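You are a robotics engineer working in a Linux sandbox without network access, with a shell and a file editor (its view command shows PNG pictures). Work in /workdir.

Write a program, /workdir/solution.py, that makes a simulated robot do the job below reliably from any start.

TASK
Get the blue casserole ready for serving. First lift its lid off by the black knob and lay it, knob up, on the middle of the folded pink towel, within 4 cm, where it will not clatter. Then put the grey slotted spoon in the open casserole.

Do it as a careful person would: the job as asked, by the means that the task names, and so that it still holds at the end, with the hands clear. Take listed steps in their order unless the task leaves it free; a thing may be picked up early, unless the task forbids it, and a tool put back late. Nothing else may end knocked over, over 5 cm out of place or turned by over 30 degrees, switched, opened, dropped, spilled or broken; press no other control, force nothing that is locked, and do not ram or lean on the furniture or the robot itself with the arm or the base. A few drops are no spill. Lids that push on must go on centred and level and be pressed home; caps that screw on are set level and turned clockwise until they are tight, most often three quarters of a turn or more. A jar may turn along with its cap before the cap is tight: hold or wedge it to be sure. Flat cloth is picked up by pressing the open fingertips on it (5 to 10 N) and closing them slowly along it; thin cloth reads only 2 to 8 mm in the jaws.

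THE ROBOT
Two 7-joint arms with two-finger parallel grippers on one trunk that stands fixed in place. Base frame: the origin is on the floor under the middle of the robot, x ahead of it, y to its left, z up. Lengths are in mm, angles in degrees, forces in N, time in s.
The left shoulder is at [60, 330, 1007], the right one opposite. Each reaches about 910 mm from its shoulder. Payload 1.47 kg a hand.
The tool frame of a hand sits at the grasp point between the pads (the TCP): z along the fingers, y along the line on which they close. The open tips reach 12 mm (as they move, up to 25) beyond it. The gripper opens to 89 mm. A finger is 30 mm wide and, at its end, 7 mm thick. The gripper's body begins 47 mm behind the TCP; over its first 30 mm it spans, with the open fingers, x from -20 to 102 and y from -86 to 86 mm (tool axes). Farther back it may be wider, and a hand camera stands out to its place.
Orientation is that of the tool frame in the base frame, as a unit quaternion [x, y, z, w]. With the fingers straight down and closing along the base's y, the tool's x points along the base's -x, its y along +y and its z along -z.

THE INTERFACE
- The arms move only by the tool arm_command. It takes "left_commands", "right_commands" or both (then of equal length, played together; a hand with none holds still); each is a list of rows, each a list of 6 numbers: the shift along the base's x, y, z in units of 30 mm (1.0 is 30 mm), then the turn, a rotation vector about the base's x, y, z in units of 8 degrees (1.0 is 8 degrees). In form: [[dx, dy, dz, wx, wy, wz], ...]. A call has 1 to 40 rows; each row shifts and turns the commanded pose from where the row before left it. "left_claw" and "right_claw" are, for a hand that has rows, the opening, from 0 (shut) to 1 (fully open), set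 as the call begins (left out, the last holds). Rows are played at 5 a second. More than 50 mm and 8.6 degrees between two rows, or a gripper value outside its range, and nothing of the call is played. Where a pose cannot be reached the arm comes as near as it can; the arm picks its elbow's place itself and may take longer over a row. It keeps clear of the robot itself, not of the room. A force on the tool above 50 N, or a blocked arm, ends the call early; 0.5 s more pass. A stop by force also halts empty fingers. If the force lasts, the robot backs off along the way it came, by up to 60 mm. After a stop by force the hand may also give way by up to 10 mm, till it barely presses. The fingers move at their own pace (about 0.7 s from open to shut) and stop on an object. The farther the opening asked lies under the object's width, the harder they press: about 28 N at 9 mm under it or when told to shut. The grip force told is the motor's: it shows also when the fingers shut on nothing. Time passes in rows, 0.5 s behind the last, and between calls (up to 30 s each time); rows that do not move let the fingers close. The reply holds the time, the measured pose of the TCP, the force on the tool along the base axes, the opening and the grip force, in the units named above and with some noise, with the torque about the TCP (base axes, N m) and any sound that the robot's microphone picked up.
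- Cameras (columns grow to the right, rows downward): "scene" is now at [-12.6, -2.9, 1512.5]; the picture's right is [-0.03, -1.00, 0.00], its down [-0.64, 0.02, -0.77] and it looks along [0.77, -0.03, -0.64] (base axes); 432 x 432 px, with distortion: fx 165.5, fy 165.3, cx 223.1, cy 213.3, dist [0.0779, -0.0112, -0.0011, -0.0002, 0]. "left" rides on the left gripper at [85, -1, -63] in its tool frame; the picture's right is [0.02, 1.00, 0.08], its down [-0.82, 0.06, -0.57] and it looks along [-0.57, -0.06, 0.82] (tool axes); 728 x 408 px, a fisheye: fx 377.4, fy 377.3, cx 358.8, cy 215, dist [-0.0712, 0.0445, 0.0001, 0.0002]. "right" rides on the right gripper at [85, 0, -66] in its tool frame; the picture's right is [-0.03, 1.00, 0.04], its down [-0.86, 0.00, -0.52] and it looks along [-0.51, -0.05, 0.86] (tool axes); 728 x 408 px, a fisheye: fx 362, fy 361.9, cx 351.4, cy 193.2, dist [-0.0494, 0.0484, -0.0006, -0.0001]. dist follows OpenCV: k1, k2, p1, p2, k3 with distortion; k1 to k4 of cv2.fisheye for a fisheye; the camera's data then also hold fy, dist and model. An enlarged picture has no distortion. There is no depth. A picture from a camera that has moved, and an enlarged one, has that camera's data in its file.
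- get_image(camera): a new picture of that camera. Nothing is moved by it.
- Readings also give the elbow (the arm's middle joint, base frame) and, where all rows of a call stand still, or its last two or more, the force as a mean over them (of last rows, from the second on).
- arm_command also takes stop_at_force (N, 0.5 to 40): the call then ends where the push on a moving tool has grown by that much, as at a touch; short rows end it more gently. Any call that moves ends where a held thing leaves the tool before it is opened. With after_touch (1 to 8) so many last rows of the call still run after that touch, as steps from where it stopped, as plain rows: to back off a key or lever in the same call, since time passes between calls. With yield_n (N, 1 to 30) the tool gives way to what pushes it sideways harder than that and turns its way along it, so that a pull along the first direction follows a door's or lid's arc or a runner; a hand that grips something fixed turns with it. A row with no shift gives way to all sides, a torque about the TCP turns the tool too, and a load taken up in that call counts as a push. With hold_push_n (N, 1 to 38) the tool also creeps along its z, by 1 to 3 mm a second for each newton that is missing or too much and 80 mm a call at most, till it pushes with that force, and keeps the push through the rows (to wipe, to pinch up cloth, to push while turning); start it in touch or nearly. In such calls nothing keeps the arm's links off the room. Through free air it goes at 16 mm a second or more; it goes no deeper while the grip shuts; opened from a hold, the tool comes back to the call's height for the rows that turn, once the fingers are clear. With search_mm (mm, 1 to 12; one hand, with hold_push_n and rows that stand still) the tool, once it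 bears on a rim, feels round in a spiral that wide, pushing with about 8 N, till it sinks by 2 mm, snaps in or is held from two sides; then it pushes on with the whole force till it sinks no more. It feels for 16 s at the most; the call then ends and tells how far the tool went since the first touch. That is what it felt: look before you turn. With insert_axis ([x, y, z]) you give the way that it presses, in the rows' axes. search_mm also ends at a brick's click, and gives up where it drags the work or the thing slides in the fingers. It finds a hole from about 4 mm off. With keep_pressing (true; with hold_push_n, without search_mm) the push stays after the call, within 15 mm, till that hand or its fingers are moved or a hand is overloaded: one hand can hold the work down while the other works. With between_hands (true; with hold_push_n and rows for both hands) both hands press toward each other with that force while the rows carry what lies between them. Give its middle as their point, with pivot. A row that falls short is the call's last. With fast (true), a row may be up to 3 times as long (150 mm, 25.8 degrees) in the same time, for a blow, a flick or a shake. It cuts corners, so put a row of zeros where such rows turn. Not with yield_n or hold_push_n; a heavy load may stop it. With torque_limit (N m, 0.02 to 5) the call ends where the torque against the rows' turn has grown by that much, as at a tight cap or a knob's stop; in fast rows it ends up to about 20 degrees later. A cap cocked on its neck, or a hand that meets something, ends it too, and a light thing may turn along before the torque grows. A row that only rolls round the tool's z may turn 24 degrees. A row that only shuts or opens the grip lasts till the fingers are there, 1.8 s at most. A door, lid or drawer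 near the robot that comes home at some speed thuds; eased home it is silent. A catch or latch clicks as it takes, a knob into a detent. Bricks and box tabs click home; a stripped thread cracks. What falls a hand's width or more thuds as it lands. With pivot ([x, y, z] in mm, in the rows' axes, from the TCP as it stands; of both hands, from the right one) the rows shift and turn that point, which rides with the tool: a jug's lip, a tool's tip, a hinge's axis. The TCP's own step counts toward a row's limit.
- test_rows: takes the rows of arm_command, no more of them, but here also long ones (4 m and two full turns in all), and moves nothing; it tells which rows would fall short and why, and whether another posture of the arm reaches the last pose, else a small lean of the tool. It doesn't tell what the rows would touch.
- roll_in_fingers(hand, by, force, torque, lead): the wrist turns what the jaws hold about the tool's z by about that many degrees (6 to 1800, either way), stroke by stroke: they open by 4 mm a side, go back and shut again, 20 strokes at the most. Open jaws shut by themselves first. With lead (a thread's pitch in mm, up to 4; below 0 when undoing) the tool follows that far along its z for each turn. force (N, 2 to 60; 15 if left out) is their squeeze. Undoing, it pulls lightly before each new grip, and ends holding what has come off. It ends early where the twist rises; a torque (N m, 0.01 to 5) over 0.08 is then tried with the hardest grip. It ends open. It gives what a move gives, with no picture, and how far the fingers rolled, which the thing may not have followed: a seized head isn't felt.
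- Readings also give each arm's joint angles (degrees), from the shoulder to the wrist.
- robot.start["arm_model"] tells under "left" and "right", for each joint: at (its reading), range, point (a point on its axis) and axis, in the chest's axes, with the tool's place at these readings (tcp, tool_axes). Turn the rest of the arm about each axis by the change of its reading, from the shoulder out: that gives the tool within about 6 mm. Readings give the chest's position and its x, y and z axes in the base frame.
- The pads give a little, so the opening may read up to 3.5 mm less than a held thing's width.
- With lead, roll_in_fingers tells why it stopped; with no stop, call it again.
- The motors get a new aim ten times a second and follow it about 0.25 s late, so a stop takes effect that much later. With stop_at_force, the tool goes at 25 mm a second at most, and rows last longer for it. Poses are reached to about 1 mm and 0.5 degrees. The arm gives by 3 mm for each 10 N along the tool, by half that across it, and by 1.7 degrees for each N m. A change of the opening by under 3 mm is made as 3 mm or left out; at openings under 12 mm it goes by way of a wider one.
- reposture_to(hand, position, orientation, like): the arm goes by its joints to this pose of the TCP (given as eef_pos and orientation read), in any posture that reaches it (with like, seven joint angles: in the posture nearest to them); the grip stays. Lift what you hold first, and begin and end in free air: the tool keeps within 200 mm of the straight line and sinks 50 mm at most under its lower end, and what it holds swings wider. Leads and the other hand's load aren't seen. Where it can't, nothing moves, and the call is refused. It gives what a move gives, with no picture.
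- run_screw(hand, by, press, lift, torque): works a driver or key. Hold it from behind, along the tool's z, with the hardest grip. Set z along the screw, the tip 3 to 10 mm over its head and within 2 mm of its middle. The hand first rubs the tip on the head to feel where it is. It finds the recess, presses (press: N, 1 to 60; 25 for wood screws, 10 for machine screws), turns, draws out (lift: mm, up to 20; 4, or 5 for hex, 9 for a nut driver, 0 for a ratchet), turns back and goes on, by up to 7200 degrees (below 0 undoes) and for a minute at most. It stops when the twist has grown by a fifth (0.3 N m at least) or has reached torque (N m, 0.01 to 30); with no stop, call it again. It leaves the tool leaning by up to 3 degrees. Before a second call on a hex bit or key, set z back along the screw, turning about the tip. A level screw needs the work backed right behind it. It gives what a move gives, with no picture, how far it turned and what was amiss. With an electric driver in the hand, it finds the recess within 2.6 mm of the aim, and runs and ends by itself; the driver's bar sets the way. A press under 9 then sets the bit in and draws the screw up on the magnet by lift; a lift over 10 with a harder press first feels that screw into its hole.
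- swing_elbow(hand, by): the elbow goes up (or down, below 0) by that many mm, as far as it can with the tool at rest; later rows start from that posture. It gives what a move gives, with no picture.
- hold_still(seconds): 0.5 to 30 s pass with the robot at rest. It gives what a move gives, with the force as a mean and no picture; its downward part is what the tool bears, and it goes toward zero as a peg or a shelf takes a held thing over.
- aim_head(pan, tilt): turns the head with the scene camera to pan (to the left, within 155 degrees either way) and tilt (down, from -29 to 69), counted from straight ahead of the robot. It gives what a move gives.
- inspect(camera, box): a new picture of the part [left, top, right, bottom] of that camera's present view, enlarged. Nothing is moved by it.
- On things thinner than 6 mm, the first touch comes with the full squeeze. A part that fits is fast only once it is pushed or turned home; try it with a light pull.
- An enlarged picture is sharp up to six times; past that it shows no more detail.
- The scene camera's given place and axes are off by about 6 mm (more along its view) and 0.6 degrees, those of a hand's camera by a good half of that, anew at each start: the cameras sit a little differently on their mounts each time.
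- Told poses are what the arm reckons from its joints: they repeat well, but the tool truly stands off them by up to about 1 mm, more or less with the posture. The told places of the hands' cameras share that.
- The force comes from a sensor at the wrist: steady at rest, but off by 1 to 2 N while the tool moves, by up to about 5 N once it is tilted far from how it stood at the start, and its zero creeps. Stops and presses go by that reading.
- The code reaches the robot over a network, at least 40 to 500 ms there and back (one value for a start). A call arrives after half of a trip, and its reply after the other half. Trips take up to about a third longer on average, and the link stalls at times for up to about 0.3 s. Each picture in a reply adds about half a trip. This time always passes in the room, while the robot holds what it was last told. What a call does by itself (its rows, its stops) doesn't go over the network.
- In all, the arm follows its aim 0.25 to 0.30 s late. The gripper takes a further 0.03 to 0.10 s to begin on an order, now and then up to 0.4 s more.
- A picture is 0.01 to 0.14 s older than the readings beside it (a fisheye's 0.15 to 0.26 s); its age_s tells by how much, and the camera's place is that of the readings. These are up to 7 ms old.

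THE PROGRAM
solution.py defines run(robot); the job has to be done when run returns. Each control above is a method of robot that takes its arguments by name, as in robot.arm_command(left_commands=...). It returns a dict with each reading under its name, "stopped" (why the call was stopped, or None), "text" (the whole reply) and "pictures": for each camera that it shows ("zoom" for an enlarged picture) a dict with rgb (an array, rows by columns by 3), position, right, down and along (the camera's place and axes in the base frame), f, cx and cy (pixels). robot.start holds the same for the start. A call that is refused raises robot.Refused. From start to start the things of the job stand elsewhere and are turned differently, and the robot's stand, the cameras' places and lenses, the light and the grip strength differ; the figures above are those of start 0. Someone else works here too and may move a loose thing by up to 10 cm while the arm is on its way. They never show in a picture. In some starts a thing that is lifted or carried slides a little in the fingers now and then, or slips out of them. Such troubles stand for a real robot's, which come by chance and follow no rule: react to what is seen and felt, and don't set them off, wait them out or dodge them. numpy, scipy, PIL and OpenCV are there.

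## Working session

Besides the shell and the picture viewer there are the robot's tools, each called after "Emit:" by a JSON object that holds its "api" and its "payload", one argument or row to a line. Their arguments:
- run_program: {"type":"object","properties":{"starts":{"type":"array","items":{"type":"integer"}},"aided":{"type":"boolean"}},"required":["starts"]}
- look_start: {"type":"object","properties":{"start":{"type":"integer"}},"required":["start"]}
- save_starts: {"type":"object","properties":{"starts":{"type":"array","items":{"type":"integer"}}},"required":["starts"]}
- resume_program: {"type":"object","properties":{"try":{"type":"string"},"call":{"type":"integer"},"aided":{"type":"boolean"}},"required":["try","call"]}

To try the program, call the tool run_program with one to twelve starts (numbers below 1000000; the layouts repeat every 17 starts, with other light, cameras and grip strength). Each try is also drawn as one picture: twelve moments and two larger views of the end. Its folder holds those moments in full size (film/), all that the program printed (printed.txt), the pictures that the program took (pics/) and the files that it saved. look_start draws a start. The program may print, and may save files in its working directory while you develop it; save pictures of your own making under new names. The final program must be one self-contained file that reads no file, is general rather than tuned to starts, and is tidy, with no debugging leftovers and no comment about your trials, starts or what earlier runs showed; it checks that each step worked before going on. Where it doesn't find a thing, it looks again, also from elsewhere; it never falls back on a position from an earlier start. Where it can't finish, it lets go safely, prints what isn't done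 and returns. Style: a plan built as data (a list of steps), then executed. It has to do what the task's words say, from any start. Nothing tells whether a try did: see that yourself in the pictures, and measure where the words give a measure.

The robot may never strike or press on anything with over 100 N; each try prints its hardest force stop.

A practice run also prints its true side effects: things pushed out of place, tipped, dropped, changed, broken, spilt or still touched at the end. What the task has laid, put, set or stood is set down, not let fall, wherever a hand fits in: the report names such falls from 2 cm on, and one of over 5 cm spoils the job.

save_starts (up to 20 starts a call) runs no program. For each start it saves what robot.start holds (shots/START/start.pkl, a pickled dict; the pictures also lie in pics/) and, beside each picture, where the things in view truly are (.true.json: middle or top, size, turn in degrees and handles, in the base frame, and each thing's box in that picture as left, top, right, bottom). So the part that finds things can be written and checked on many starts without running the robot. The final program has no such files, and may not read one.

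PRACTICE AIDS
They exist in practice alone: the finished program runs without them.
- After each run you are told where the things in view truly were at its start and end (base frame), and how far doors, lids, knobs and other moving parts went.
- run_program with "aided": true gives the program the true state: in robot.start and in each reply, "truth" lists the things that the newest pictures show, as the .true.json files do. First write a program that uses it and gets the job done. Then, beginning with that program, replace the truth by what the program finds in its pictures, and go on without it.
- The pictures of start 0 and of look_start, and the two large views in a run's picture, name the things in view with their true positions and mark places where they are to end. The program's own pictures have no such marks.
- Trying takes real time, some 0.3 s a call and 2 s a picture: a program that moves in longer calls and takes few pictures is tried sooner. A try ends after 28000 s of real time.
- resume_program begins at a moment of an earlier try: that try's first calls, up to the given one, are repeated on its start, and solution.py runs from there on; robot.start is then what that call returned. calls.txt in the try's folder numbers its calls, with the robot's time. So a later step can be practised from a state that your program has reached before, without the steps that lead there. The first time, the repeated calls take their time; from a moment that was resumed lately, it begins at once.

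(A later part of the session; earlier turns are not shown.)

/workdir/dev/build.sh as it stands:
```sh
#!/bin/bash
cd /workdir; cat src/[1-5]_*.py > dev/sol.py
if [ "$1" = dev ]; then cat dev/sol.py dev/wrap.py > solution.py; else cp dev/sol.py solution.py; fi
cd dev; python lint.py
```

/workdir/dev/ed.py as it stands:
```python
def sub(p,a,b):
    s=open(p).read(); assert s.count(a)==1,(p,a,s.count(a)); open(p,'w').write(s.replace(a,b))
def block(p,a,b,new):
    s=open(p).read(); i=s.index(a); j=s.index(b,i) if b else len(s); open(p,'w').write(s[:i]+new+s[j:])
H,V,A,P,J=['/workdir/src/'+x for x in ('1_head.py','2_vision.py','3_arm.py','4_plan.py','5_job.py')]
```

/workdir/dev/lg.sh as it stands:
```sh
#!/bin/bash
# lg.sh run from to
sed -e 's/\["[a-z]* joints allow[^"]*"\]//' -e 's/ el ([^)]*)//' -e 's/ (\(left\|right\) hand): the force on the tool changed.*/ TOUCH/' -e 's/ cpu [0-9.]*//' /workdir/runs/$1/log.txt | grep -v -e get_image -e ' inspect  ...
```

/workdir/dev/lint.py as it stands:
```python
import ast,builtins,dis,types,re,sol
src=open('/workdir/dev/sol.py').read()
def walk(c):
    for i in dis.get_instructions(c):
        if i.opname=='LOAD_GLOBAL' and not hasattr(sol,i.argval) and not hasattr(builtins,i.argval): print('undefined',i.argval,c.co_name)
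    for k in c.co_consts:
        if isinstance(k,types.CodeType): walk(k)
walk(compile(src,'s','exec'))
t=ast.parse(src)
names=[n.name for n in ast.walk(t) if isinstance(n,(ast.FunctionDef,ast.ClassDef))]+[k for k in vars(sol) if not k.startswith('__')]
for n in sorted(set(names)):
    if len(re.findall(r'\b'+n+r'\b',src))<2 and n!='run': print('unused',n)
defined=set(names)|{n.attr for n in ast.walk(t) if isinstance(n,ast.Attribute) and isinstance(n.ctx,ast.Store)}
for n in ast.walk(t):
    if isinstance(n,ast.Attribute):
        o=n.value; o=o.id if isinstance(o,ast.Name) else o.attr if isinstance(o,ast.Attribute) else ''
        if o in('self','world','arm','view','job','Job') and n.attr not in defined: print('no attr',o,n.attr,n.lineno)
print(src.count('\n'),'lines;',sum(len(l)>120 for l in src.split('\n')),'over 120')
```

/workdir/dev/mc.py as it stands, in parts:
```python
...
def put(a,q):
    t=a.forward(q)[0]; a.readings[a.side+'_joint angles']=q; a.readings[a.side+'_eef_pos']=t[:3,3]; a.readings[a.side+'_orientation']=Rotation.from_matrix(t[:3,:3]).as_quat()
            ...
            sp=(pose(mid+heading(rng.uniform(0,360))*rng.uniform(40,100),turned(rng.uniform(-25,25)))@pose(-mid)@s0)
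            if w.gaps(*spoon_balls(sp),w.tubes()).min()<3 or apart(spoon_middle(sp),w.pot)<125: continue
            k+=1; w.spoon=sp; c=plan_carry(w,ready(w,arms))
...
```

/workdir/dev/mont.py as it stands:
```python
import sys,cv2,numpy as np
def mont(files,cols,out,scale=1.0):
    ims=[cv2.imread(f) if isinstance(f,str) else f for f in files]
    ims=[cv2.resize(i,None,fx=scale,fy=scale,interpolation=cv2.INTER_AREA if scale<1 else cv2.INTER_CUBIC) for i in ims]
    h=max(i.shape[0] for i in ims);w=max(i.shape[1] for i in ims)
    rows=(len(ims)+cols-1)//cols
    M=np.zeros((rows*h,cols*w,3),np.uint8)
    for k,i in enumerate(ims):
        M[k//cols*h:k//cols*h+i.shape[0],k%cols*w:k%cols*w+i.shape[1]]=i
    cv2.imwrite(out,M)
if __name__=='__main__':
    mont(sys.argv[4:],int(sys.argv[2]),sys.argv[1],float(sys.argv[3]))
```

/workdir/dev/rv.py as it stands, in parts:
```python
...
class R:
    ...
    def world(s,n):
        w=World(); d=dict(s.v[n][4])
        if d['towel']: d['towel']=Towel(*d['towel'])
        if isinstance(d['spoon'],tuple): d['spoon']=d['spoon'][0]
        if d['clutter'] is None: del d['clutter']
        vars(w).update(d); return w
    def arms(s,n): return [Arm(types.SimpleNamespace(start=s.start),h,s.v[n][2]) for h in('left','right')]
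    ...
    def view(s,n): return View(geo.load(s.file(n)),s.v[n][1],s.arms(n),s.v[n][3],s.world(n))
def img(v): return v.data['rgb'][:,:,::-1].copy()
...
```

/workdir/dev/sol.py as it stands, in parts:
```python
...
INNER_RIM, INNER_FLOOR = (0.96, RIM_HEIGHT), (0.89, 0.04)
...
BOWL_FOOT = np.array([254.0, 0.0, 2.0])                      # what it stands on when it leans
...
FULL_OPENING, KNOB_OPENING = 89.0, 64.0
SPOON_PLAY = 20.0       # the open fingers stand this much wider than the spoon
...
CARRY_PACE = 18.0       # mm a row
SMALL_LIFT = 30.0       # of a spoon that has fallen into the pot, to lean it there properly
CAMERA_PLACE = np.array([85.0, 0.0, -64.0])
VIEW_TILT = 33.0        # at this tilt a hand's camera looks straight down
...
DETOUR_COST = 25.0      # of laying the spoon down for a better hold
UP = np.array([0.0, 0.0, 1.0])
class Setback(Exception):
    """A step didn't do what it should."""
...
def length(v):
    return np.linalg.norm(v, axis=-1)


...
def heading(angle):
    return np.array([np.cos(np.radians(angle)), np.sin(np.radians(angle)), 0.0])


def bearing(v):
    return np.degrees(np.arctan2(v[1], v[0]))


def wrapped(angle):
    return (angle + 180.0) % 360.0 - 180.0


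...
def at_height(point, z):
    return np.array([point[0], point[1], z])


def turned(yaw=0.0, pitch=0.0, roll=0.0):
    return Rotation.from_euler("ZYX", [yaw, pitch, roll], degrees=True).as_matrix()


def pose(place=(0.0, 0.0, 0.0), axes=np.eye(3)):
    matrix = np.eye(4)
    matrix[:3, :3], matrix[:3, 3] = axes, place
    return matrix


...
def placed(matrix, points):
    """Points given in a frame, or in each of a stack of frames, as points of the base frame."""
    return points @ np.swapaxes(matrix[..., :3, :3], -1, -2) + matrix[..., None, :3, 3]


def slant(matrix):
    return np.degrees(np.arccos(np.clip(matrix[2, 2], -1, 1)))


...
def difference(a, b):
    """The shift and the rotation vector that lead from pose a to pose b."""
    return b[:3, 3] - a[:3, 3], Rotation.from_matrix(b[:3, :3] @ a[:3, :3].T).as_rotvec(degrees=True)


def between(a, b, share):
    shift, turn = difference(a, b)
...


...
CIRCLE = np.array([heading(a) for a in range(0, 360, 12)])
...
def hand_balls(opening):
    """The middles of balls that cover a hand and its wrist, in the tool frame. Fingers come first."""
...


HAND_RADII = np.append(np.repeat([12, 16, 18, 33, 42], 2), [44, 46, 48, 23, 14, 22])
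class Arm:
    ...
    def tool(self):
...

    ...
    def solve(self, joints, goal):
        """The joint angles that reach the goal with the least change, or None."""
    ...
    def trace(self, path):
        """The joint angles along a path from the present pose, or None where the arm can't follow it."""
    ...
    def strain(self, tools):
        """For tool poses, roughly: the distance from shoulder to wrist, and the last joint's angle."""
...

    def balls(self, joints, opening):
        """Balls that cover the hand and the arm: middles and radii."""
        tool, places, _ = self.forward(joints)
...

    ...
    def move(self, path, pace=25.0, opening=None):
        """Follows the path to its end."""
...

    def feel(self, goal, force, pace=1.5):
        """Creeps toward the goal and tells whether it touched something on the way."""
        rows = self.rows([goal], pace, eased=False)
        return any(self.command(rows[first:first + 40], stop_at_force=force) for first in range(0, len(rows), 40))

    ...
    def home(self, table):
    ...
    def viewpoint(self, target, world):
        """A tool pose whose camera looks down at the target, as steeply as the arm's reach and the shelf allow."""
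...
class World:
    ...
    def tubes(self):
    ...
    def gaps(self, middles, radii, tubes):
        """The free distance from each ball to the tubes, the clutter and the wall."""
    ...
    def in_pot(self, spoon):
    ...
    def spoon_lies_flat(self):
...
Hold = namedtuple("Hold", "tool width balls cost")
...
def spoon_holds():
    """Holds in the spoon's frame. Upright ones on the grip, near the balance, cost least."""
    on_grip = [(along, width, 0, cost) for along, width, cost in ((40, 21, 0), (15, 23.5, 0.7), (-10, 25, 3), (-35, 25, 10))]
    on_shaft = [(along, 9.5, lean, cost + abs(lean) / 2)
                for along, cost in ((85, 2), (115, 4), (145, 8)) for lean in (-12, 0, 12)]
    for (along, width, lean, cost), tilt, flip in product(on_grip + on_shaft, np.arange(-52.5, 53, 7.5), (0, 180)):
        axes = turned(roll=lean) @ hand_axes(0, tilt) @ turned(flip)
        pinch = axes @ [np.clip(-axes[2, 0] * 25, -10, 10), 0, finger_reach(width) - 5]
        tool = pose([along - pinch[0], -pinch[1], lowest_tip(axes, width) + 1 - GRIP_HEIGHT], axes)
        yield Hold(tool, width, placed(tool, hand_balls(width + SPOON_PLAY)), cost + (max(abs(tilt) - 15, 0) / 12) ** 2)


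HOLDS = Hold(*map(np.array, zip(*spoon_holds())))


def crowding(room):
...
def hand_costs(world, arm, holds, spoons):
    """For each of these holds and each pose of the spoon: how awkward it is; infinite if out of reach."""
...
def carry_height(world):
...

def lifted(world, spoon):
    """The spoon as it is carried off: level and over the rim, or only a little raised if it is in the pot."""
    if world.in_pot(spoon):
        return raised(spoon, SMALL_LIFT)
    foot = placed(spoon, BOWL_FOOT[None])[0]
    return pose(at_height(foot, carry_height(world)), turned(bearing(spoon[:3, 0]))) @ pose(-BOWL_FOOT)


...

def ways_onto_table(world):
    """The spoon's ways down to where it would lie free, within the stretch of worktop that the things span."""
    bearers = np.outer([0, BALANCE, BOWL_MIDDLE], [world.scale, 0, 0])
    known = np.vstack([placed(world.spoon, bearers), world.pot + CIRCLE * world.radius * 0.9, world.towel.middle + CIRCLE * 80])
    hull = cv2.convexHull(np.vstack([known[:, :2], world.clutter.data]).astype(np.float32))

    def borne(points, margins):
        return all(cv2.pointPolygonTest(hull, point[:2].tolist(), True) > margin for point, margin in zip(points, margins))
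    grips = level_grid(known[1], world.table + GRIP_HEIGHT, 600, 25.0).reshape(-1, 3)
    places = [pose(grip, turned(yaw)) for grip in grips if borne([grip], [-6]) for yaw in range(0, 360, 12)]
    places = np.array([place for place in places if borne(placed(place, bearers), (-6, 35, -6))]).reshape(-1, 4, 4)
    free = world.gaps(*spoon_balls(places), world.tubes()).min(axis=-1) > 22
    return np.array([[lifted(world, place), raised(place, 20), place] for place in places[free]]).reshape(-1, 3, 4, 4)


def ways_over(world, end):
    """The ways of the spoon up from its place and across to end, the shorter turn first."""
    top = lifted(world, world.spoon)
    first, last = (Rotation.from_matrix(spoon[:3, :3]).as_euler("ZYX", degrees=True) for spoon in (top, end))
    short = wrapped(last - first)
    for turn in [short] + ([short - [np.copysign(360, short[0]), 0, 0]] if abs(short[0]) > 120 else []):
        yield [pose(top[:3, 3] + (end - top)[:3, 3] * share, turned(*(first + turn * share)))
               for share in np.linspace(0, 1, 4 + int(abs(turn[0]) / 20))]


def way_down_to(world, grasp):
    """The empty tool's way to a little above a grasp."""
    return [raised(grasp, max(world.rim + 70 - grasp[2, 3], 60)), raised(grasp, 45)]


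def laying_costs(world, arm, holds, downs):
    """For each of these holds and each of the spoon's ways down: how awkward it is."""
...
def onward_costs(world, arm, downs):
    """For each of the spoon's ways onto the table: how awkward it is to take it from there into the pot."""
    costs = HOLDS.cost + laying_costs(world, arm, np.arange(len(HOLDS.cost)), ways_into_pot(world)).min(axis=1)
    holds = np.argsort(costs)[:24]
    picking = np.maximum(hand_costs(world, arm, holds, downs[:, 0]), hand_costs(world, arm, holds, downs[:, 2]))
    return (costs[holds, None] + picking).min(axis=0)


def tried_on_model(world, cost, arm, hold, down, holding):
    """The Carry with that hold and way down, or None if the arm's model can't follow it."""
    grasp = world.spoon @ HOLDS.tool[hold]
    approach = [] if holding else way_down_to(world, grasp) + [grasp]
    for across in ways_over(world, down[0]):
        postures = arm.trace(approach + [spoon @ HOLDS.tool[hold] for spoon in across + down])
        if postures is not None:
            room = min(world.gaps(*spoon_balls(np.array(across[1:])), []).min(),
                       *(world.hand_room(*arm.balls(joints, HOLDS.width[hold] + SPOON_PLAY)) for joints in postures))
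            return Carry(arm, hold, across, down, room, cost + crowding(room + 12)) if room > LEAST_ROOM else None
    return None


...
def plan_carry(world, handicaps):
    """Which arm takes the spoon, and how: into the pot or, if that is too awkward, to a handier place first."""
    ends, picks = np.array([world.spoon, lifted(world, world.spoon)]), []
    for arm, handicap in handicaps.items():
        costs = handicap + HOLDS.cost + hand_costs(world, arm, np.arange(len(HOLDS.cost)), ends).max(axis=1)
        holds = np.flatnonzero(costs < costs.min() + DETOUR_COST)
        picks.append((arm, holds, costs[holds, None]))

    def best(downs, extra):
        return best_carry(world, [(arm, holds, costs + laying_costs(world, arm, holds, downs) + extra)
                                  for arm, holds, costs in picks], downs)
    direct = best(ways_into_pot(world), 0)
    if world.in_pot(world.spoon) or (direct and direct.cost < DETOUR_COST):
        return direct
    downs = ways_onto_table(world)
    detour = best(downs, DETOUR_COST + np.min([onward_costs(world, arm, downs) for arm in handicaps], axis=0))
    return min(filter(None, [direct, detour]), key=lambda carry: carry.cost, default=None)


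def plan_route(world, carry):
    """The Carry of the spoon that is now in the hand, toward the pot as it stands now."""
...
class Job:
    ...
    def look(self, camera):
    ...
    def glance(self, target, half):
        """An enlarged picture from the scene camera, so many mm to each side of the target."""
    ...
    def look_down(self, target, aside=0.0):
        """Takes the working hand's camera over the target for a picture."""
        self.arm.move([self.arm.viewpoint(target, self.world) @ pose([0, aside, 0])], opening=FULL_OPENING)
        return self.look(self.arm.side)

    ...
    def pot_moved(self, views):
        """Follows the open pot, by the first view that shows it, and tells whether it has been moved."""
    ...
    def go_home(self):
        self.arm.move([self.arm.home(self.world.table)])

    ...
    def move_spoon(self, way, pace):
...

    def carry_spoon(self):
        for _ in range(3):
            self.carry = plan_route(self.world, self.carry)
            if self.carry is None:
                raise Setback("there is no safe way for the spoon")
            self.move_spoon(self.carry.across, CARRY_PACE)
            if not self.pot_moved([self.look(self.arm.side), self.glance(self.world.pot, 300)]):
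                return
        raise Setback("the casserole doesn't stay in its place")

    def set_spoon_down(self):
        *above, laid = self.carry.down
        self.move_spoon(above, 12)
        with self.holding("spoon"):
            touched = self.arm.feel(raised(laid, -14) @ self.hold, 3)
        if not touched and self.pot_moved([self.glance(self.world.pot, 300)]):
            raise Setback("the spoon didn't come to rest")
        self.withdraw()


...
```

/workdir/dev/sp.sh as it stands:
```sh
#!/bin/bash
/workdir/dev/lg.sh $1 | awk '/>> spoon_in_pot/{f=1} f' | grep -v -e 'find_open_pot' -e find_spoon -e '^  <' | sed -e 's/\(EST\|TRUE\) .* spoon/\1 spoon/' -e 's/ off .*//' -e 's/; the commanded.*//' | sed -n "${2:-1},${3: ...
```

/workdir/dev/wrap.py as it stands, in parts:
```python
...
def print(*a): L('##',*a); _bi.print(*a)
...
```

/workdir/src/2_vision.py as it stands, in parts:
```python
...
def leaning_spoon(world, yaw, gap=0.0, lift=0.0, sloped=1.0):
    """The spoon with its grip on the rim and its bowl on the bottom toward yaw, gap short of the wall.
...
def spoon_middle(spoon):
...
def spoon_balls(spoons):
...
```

```bash
cd /workdir && dev/sp.sh 017_start172 | cut -c1-190 | sed -n 129,146p; dev/sp.sh 017_start179 | awk '/DROP/{f=1} f' | grep -e TRUE -e plan_ -e best_spoon -e '##' | head -14;  dev/sp.sh 017_start171 | awk '/DROP/{f=1} f' | grep -e TRUE -e plan_carry -e '##' -e 'left the' | sed -e 's/ q ([^)]*)//' | cut -c1-170 | head -24; cd dev; python - <<'EOF'
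from rv import *
r=R('017_start172'); ks=list(r.v)
mont([img(r.view(k)) for k in (77,113,119,120)],2,'m1.png',0.8)
EOF
```

```text
    121 t232.2 l n15  (835.4,-4.3,974.0) q (17,53,8,60,64,22,87) F (0.6,0.1,-0.6) T (0.07,0.08,-0.01) w 9.0  
    122 t236.8 l n23 3 (835.4,-5.3,949.8) q (16,55,10,60,66,20,83) F (1.1,-1.3,-0.4) T (-0.05,0.03,0.01) w 9.0 stopped in row 20 TOUCH
    123 t238.7 l n5  (834.6,-4.1,949.9) q (16,55,10,60,65,21,84) F (0.6,0.2,0.2) T (0.04,0.08,-0.02) w 31.2  
    124 t241.6 l n11  (835.2,-4.2,1091.7) q (20,48,-1,52,52,32,107) F (0.6,0.3,0.1) T (0.03,0.06,-0.02) w 31.2  
      EST spoon (895,-99,990) (120,31,-0)
      TRUE spoon (890,-90,989) 121.0 29 [856.0, 1029.0]
>> spoon_in_pot
## Setback while trying to put the spoon in the casserole: the left arm can't reach along its way
>> let_go
>> spoon_in_pot
## Setback while trying to put the spoon in the casserole: the left arm can't reach along its way
>> let_go
>> spoon_in_pot
## Setback while trying to put the spoon in the casserole: the left arm can't reach along its way
>> let_go
>> spoon_in_pot
## Setback while trying to put the spoon in the casserole: the left arm can't reach along its way
>> let_go
      TRUE spoon (763,49,888) -153.0 27 [851.0, 1022.0]
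## Setback while trying to put the spoon in the casserole: the spoon has slipped out of the fingers
      . best_spoon None 
      . best_spoon spoon (765.3,48.6,886.5) (-153.6,-25.8,0.5) score 0.81
      . plan_carry None 
## Setback while trying to put the spoon in the casserole: there is no safe hold on the spoon
      . best_spoon spoon (765.4,48.7,884.4) (-154.2,-25.1,0.7) score 0.76
      . plan_carry carry left cost 38 room 18 hold (92,0,20) (-45,0) rest True end (751,343,861) yaw -168 
      TRUE spoon (763,51,888) -152.0 27 [852.0, 1021.0]
      . plan_route carry left cost 0 room 18 hold (92,0,20) (-45,0) rest True end (751,343,861) yaw -168 
      TRUE spoon (746,342,1015) -167.0 10 [997.0, 1055.0]
      TRUE spoon (746,342,860) -168.0 17 [843.0, 883.0]
      . best_spoon spoon (747.5,342.9,860.8) (-169.3,0.8,0.0) score 0.86
      . plan_carry carry left cost 3 room 30 hold (84,0,21) (-22,-0) rest False end (818,-97,982) yaw 130 
      TRUE spoon (480,90,862) 41.0 0 [853.0, 877.0]
## Setback while trying to put the spoon in the casserole: the spoon has slipped out of the fingers
      . plan_carry carry left cost 33 room 7 hold (144,4,20) (-7,-12) rest False end (576,-103,985) yaw 70 
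      TRUE spoon (477,93,862) 40.0 3 [852.0, 879.0]
    77 t145.9 l n23  (588.5,193.4,975.4) F (-0.5,0.1,-0.4) T (-0.03,-0.07,0.01) w 0.0 stopped in row 7 (left hand): the held thing left the tool
      TRUE spoon (481,97,862) 38.0 0 [853.0, 877.0]
## Setback while trying to put the spoon in the casserole: the spoon has slipped out of the fingers
      . plan_carry carry left cost 35 room 6 hold (144,4,20) (-7,-12) rest False end (555,-93,985) yaw 60 
      TRUE spoon (479,99,862) 37.0 0 [853.0, 877.0]
    93 t184.8 l n23  (595.2,193.7,965.4) F (-0.4,0.0,-0.6) T (-0.03,-0.08,0.01) w 0.0 stopped in row 6 (left hand): the held thing left the tool
      TRUE spoon (484,100,862) 38.0 0 [853.0, 877.0]
## Setback while trying to put the spoon in the casserole: the spoon has slipped out of the fingers
      . plan_carry carry left cost 29 room 10 hold (144,4,20) (-7,-12) rest False end (555,-93,985) yaw 60 
      TRUE spoon (483,103,863) 38.0 0 [854.0, 878.0]
      TRUE spoon (529,-136,1013) 60.0 0 [1004.0, 1028.0]
      TRUE spoon (566,-88,981) 63.0 29 [843.0, 1025.0]
## Done: the lid lies on the towel and the spoon is in the casserole.
```

View /workdir/dev/m1.png

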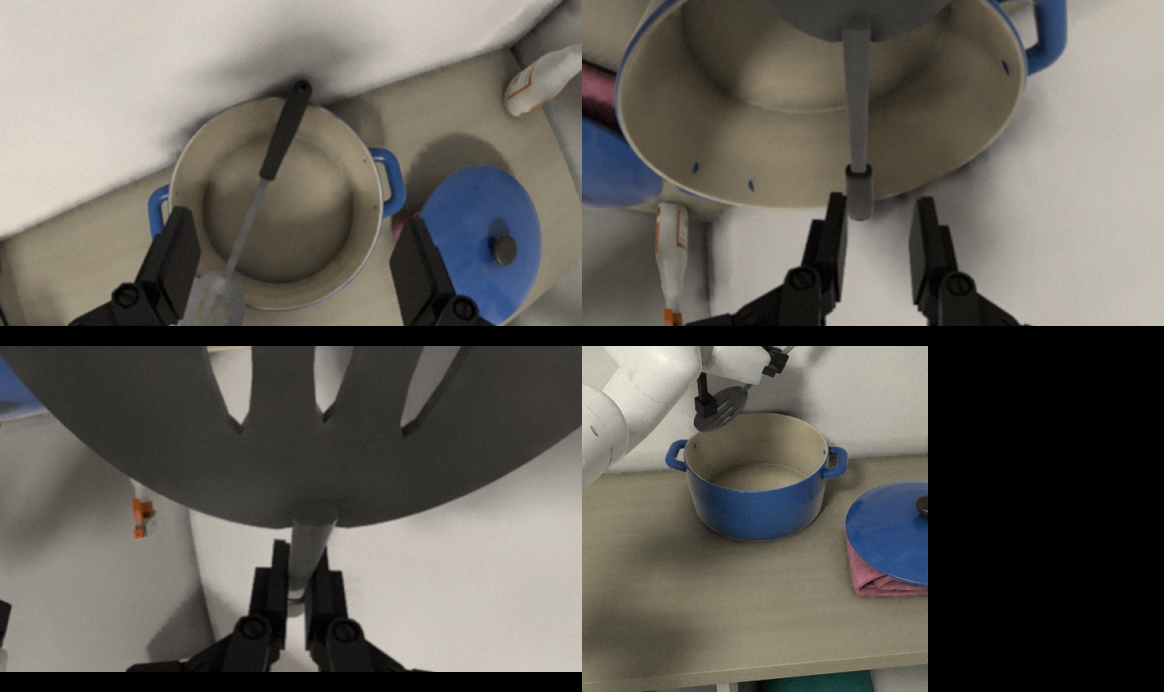

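```bash
cd /workdir && grep -n -e TRUE -e '^>>' runs/017_start172/log.txt | sed -e 's/ knob.*//' | awk '/>>/{a=$2;next} {k=$4 $9; if(k!=l)print a,$0; l=k}'; grep -n -A2 'DROP' runs/017_start172/log.txt | cut -c1-400; cd dev; python - <<'EOF'
from rv import *
r=R('017_start172'); ks=list(r.v)
mont([img(r.view(k)) for k in (60,66)],2,'m1.png',1)
EOF
```

```text
things_sighted 8:      TRUE pot (784,65) 863.0 R 120.0 y 92.0
carry_spoon 179:      TRUE pot (815,17) 863.0 R 120.0 y 82.0
174:DROP carry_spoon 0.9
175-    72 t130.8 l n26  (820.8,39.7,1128.9) q (10,41,15,57,13,34,-29) el (285,278,1194) F (0.4,0.2,0.0) T (0.04,0.09,0.00) w 9.0  ["left joints allow a turn about the tool's z of: [170.0, -220.0]"]
176-    73 t132.7 l n4  (820.8,39.5,1128.5) q (10,41,15,57,13,34,-29) el (285,278,1194) F (0.3,0.3,0.3) T (0.02,0.06,0.00) w 60.5  ["left joints allow a turn about the tool's z of: [170.0, -220.0]"]
```

View /workdir/dev/m1.png

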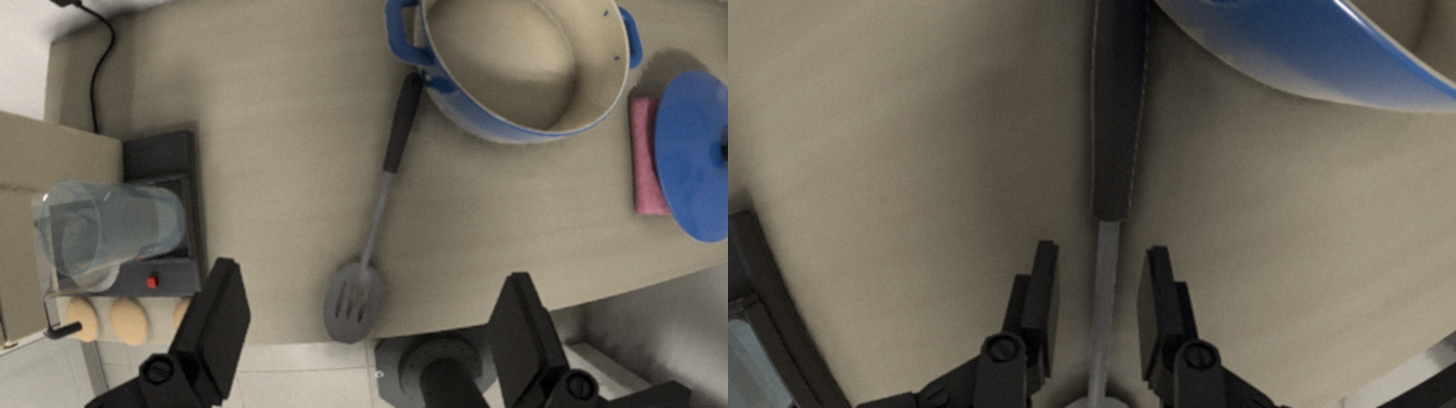

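```bash
cd /workdir && cat > /tmp/e.py <<'EOF'
import sys; sys.path.insert(0,'/workdir/dev')
from ed import *
block(P,'def lifted(world, spoon):','def ways_onto_table','''def freed(world):
    """The spoon just off its support and, on the worktop, drawn out from under the pot's handles and the lid."""
    shifts = np.vstack([np.zeros(3)] + [CIRCLE * far for far in range(10, 71, 10) if world.spoon_lies_flat()])
    spoons = np.array([pose(shift + UP * 14) @ world.spoon for shift in shifts])
    room = world.gaps(*spoon_balls(spoons), world.tubes()).min(axis=1)
    return spoons[np.argmax(np.minimum(room, 14) - 0.15 * length(shifts))]


def lifted(world, spoon, slope=0.0):
    """The spoon over the rim, its bowl straight above where it was, and no steeper than that slope."""
    foot, (yaw, pitch, _) = placed(spoon, BOWL_FOOT[None])[0], angles(spoon)
    return pose(at_height(foot, carry_height(world)), turned(yaw, np.clip(pitch, 0, slope))) @ pose(-BOWL_FOOT)


def ways_into_pot(world):
    """The spoon's ways down to lean in the pot: from every side, level or sloping at first."""
    lift = carry_height(world) - world.table - INNER_FLOOR[1] * world.radius
    return np.array([[leaning_spoon(world, yaw, *stage) for stage in ((10, lift, sloped), (2, 20), (0, 0))]
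                     for yaw in range(0, 360, 10) for sloped in (0, 0.5, 1)])


''')
block(P,'def ways_over(world, end):','def way_down_to','''def ways_over(world, end):
    """The ways of the spoon up from its place and across to end, the shorter turn first."""
    free = freed(world)
    top = lifted(world, free, slant(end))
    short = wrapped(angles(end) - angles(top))
    for turn in [short] + ([short - [np.copysign(360, short[0]), 0, 0]] if abs(short[0]) > 120 else []):
        yield [free] + [pose(top[:3, 3] + (end - top)[:3, 3] * share, turned(*(angles(top) + turn * share)))
                        for share in np.linspace(0, 1, 4 + int(abs(turn[0]) / 20))]


''')
sub(P,'np.array(across[1:])','np.array(across[2:])')
sub(P,'''    if world.in_pot(world.spoon) or (direct and direct.cost < DETOUR_COST):
''','''    if direct and direct.cost < DETOUR_COST:
''')
sub(P,'''    ends, picks = np.array([world.spoon, lifted(world, world.spoon)]), []
''','''    stages, picks = np.array([world.spoon] + [lifted(world, freed(world), slope) for slope in (0, 30)]), []
''')
sub(P,'''        costs = handicap + HOLDS.cost + hand_costs(world, arm, np.arange(len(HOLDS.cost)), ends).max(axis=1)
''','''        low, level, sloping = hand_costs(world, arm, EVERY_HOLD, stages).T
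        costs = handicap + HOLDS.cost + np.maximum(low, np.minimum(level, sloping))
''')
sub(P,'laying_costs(world, arm, np.arange(len(HOLDS.cost)), ways','laying_costs(world, arm, EVERY_HOLD, ways')
sub(P,'''zip(*spoon_holds())))
''','''zip(*spoon_holds())))
EVERY_HOLD = np.arange(len(HOLDS.cost))
''')
sub(H,'''SMALL_LIFT = 30.0       # of a spoon that has fallen into the pot, to lean it there properly
''','')
sub(H,'''def pose(place''','''def angles(matrix):
    """The yaw, pitch and roll of a pose."""
    return Rotation.from_matrix(matrix[:3, :3]).as_euler("ZYX", degrees=True)


def pose(place''')
block(J,'    def carry_spoon(self):','    def set_spoon_down','''    def carry_spoon(self):
        self.carry = plan_route(self.world, self.carry) or self.carry
        for _ in range(3):
            self.move_spoon(self.carry.across, CARRY_PACE)
            if not self.pot_moved([self.look(self.arm.side), self.glance(self.world.pot, 300)]):
                return
            self.carry = plan_route(self.world, self.carry)
            if self.carry is None:
                break
        raise Setback("the spoon can't follow the casserole to where it has been moved")

''')
EOF
python /tmp/e.py && dev/build.sh dev; cd dev; cat > t18.py <<'EOF'
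from mc import *
r=R('017_start172'); w=r.world(120); a=r.arms(120)[0]
put(a,np.array([20,48,-1,52,52,32,107.])); print(a.limits.T)
w.spoon=leaning_spoon(w,120)
g=a.viewpoint(spoon_middle(w.spoon),w)@pose([0,40,0])
print(a.tool[:3,3],g[:3,3],difference(a.tool,g),a.strain(g),a.strain(a.viewpoint(spoon_middle(w.spoon),w)))
q=a.joints
for s in np.linspace(0,1,12):
    t=between(a.tool,g,s); q2=a.solve(q,t); print(round(s,2),q2,np.array(a.strain(t))); q=q if q2 is None else q2
EOF
python t18.py
```

```text
1568 lines; 16 over 120
[[-175. -116. -175.   -3. -175.  -95. -175.]
 [ 175.  118.  175.  181.  175.  178.  175.]]
[ 837.3    0.6 1096.7] [ 757.2  -34.8 1165.8] (array([-80.1, -35.4,  69.1]), array([105.7, -74.2, -85.9])) (np.float64(613.8554480748658), np.float64(4.6577308133860065)) (np.float64(612.7048638297293), np.float64(-1.2170614492627559e-15))
0.0 [ 20.  48.  -1.  52.  52.  32. 107.] [622.7 113. ]
0.09 [20.  47.6 -1.4 50.5 47.5 35.8 97.8] [626.  102.1]
0.18 [20.3 47.5 -2.  48.5 42.8 39.4 88.9] [629.5  93.1]
0.27 [20.9 47.4 -2.6 46.4 38.1 42.7 80. ] [632.9  85. ]
0.36 [21.7 47.3 -3.3 44.5 33.4 45.5 70.9] [635.6  77.5]
0.45 None [637.2  70. ]
0.55 None [637.5  62.2]
0.64 [25.8 44.1 -5.3 44.9 20.1 48.5 42.1] [636.2  53.6]
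0.73 [27.5 41.8 -5.9 47.8 15.6 47.1 32.1] [633.2  43.8]
0.82 [29.2 39.2 -6.3 51.6 11.1 44.8 22.1] [628.3  32.5]
0.91 [30.8 36.4 -6.6 56.   6.4 41.6 12.4] [621.8  19.4]
1.0 [32.2 33.6 -6.6 60.7  1.6 37.9  2.8] [613.9   4.7]
```

```bash
cd /workdir && cat > /tmp/e.py <<'EOF'
import sys; sys.path.insert(0,'/workdir/dev')
from ed import *
sub(A,'''    def feel(self, goal''','''    def travel(self, goal, opening=None):
        """Crosses free air. Where the straight way fails, the hand is drawn in or rolled the other way round."""
        half = between(self.tool, goal, 0.5)
        inward = heading(bearing(self.shoulder - half[:3, 3]))
        paths = ([pose(inward * by) @ half @ pose(axes=turned(roll)), goal] for roll in (0, 180) for by in (0, 50, 100))
        self.move(next((path for path in paths if self.trace(path) is not None), [goal]), opening=opening)

    def feel(self, goal''')
sub(J,'''self.arm.move([self.arm.viewpoint(target, self.world) @ pose([0, aside, 0])], opening=FULL_OPENING)''','''self.arm.travel(self.arm.viewpoint(target, self.world) @ pose([0, aside, 0]), FULL_OPENING)''')
sub(J,'''self.arm.move([self.arm.home(self.world.table)])''','''self.arm.travel(self.arm.home(self.world.table))''')
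sub(P,'''        yield Hold(tool, width, placed(tool, hand_balls(width + SPOON_PLAY)), cost + (max(abs(tilt) - 15, 0) / 12) ** 2)
''','''        balls = placed(tool, hand_balls(width + SPOON_PLAY))
        if np.min((balls[:, 2] - HAND_RADII)[4:]) > 18:
            yield Hold(tool, width, balls, cost + (max(abs(tilt) - 15, 0) / 12) ** 2)
''')
EOF
python /tmp/e.py && dev/build.sh dev; cd dev; sed -i 's/w.gaps(\*spoon_balls(sp),w.tubes()).min()<3/w.gaps(*spoon_balls(sp),[(w.pot,0,0.9*w.radius,w.rim)]).min()<0.5/' mc.py; time python mc.py 10 | cut -c1-130
```

```text
1577 lines; 16 over 120
0 l along   39 tilt -15 lean  -0 flip 1 yaw -164-> 150 slope 32 room  29 cost 1  0.4s
      [671.7 350.1] l along  144 tilt  -7 lean  -0 flip 1 yaw -174-> 150 slope 32 room  20 cost 12 
1 l along   41 tilt  15 lean   0 flip 0 yaw   18->   0 slope  0 room  28 cost 0  0.7s
      [497.  141.9] l along  145 tilt   0 lean  -0 flip 1 yaw   33->  90 slope 32 room  21 cost 12 
      [535. 142.] l along  144 tilt  -7 lean -12 flip 1 yaw   17->  50 slope  0 room   8 cost 32 
      [529.7 165. ] l along  114 tilt  -7 lean -12 flip 1 yaw   22->  50 slope  0 room  24 cost 13 
2 l along   84 tilt -22 lean  -0 flip 1 yaw  172-> 140 slope 32 room  22 cost 6  0.1s
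3 l along   41 tilt  15 lean   0 flip 0 yaw  -19-> -20 slope  0 room  28 cost 0  0.3s
4 l along   39 tilt  30 lean   0 flip 0 yaw    2-> -20 slope  0 room  27 cost 3  0.3s
      [546.3 125.8] l along  -17 tilt  45 lean   0 flip 0 yaw   26->  10 slope 16 room  21 cost 11 
5 l along   41 tilt -30 lean  -0 flip 1 yaw  152->-144 slope  0 room  31 cost 33 RELAY [735.5 100. ] 2.8s
      [920.3 184. ] l along   86 tilt -30 lean -12 flip 1 yaw  154->-156 slope  0 room  25 cost 44 RELAY [772.5 119.5]
6 l along   33 tilt  45 lean   0 flip 0 yaw    6-> -20 slope  0 room  26 cost 7  0.1s
      [645.9 171. ] l along   33 tilt  45 lean   0 flip 0 yaw  -12-> -30 slope  0 room  26 cost 7 
      [610.9 184.9] l along   33 tilt  45 lean   0 flip 0 yaw   -6-> -20 slope  0 room  26 cost 7 
      [648.6 229.1] l along   33 tilt  45 lean   0 flip 0 yaw   18-> -20 slope  0 room  26 cost 7 
      [614.5 171.2] l along   33 tilt  45 lean   0 flip 0 yaw  -17-> -30 slope  0 room  26 cost 6 
      [583.8 259.7] l along   33 tilt  45 lean   0 flip 0 yaw  -11-> -30 slope  0 room  26 cost 7 
      [627.2 257.1] l along   33 tilt  45 lean   0 flip 0 yaw  -15-> -30 slope  0 room  26 cost 7 
      [669.3 267. ] l along   33 tilt  45 lean   0 flip 0 yaw    4-> -20 slope  0 room  26 cost 7 
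      [678.2 190.4] l along   33 tilt  45 lean   0 flip 0 yaw  -14-> -30 slope  0 room  26 cost 7 
7 l along   84 tilt -22 lean  -0 flip 1 yaw  154-> 120 slope 32 room  22 cost 4  0.1s
      [727.3 298.6] l along  -36 tilt -15 lean  -0 flip 1 yaw  157->-132 slope  0 room   0 cost 69 RELAY [684.1 177.7]
8 l along  114 tilt -15 lean -12 flip 1 yaw -172-> 130 slope 32 room  19 cost 14  0.1s
      [864.6 375.9] l along  144 tilt  -7 lean -12 flip 1 yaw -169-> 130 slope 32 room  -0 cost 46 
      [737.5 343.3] l along   84 tilt -22 lean -12 flip 1 yaw -170-> 130 slope 32 room  29 cost 11 
      [754.  269.1] l along   47 tilt -45 lean   0 flip 1 yaw  165-> 130 slope 32 room  22 cost 10 
9 l along  -11 tilt  30 lean   0 flip 0 yaw  -22-> -30 slope  0 room  27 cost 7  0.2s
      [577.5 371.4] l along   81 tilt  37 lean -12 flip 0 yaw  -32-> -50 slope  0 room  18 cost 16 
10 l along   39 tilt -15 lean  -0 flip 1 yaw -163-> 180 slope 32 room  29 cost 1  0.3s
11 l along   41 tilt  22 lean   0 flip 0 yaw   -5-> -10 slope  0 room  28 cost 1  0.2s
      [605.2 255.8] l along  -39 tilt  38 lean   0 flip 0 yaw    9->   0 slope  0 room  13 cost 20 
12 l along  -14 tilt  38 lean   0 flip 0 yaw    5-> -10 slope  0 room  18 cost 9  0.1s
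13 l along  -14 tilt  38 lean   0 flip 0 yaw  -20-> -20 slope  0 room  15 cost 13  0.1s
      [524.9 390.3] l along  -14 tilt  38 lean   0 flip 0 yaw  -19-> -20 slope  0 room  18 cost 12 
      [534.3 422.2] l along  -20 tilt  53 lean   0 flip 0 yaw  -39-> -30 slope  0 room  22 cost 15 
      [616.  309.4] l along   33 tilt  45 lean   0 flip 0 yaw  -35-> -30 slope  0 room  13 cost 13 
      [517.1 386.9] l along  -14 tilt  38 lean   0 flip 0 yaw   -9-> -20 slope  0 room  25 cost 11 
14 l along   39 tilt -15 lean   0 flip 0 yaw   72->  50 slope  0 room  29 cost 0  1.0s
15 l along   39 tilt  30 lean   0 flip 0 yaw   19-> -20 slope  0 room  27 cost 3  0.2s
      [598.7 199.3] l along   84 tilt  30 lean  12 flip 0 yaw   34->  20 slope  0 room  25 cost 11 
16 l along   41 tilt   7 lean  -0 flip 1 yaw -128-> -70 slope 16 room  14 cost 7  0.8s
      [477.5 837.5] l along   39 tilt -22 lean  -0 flip 1 yaw -143->-170 slope 32 room  -7 cost 16 
      [477.8 690.1] l along  114 tilt -15 lean  12 flip 1 yaw -145-> 180 slope  0 room  13 cost 18 
real	1m28.781s
user	1m26.640s
sys	0m2.307s
```

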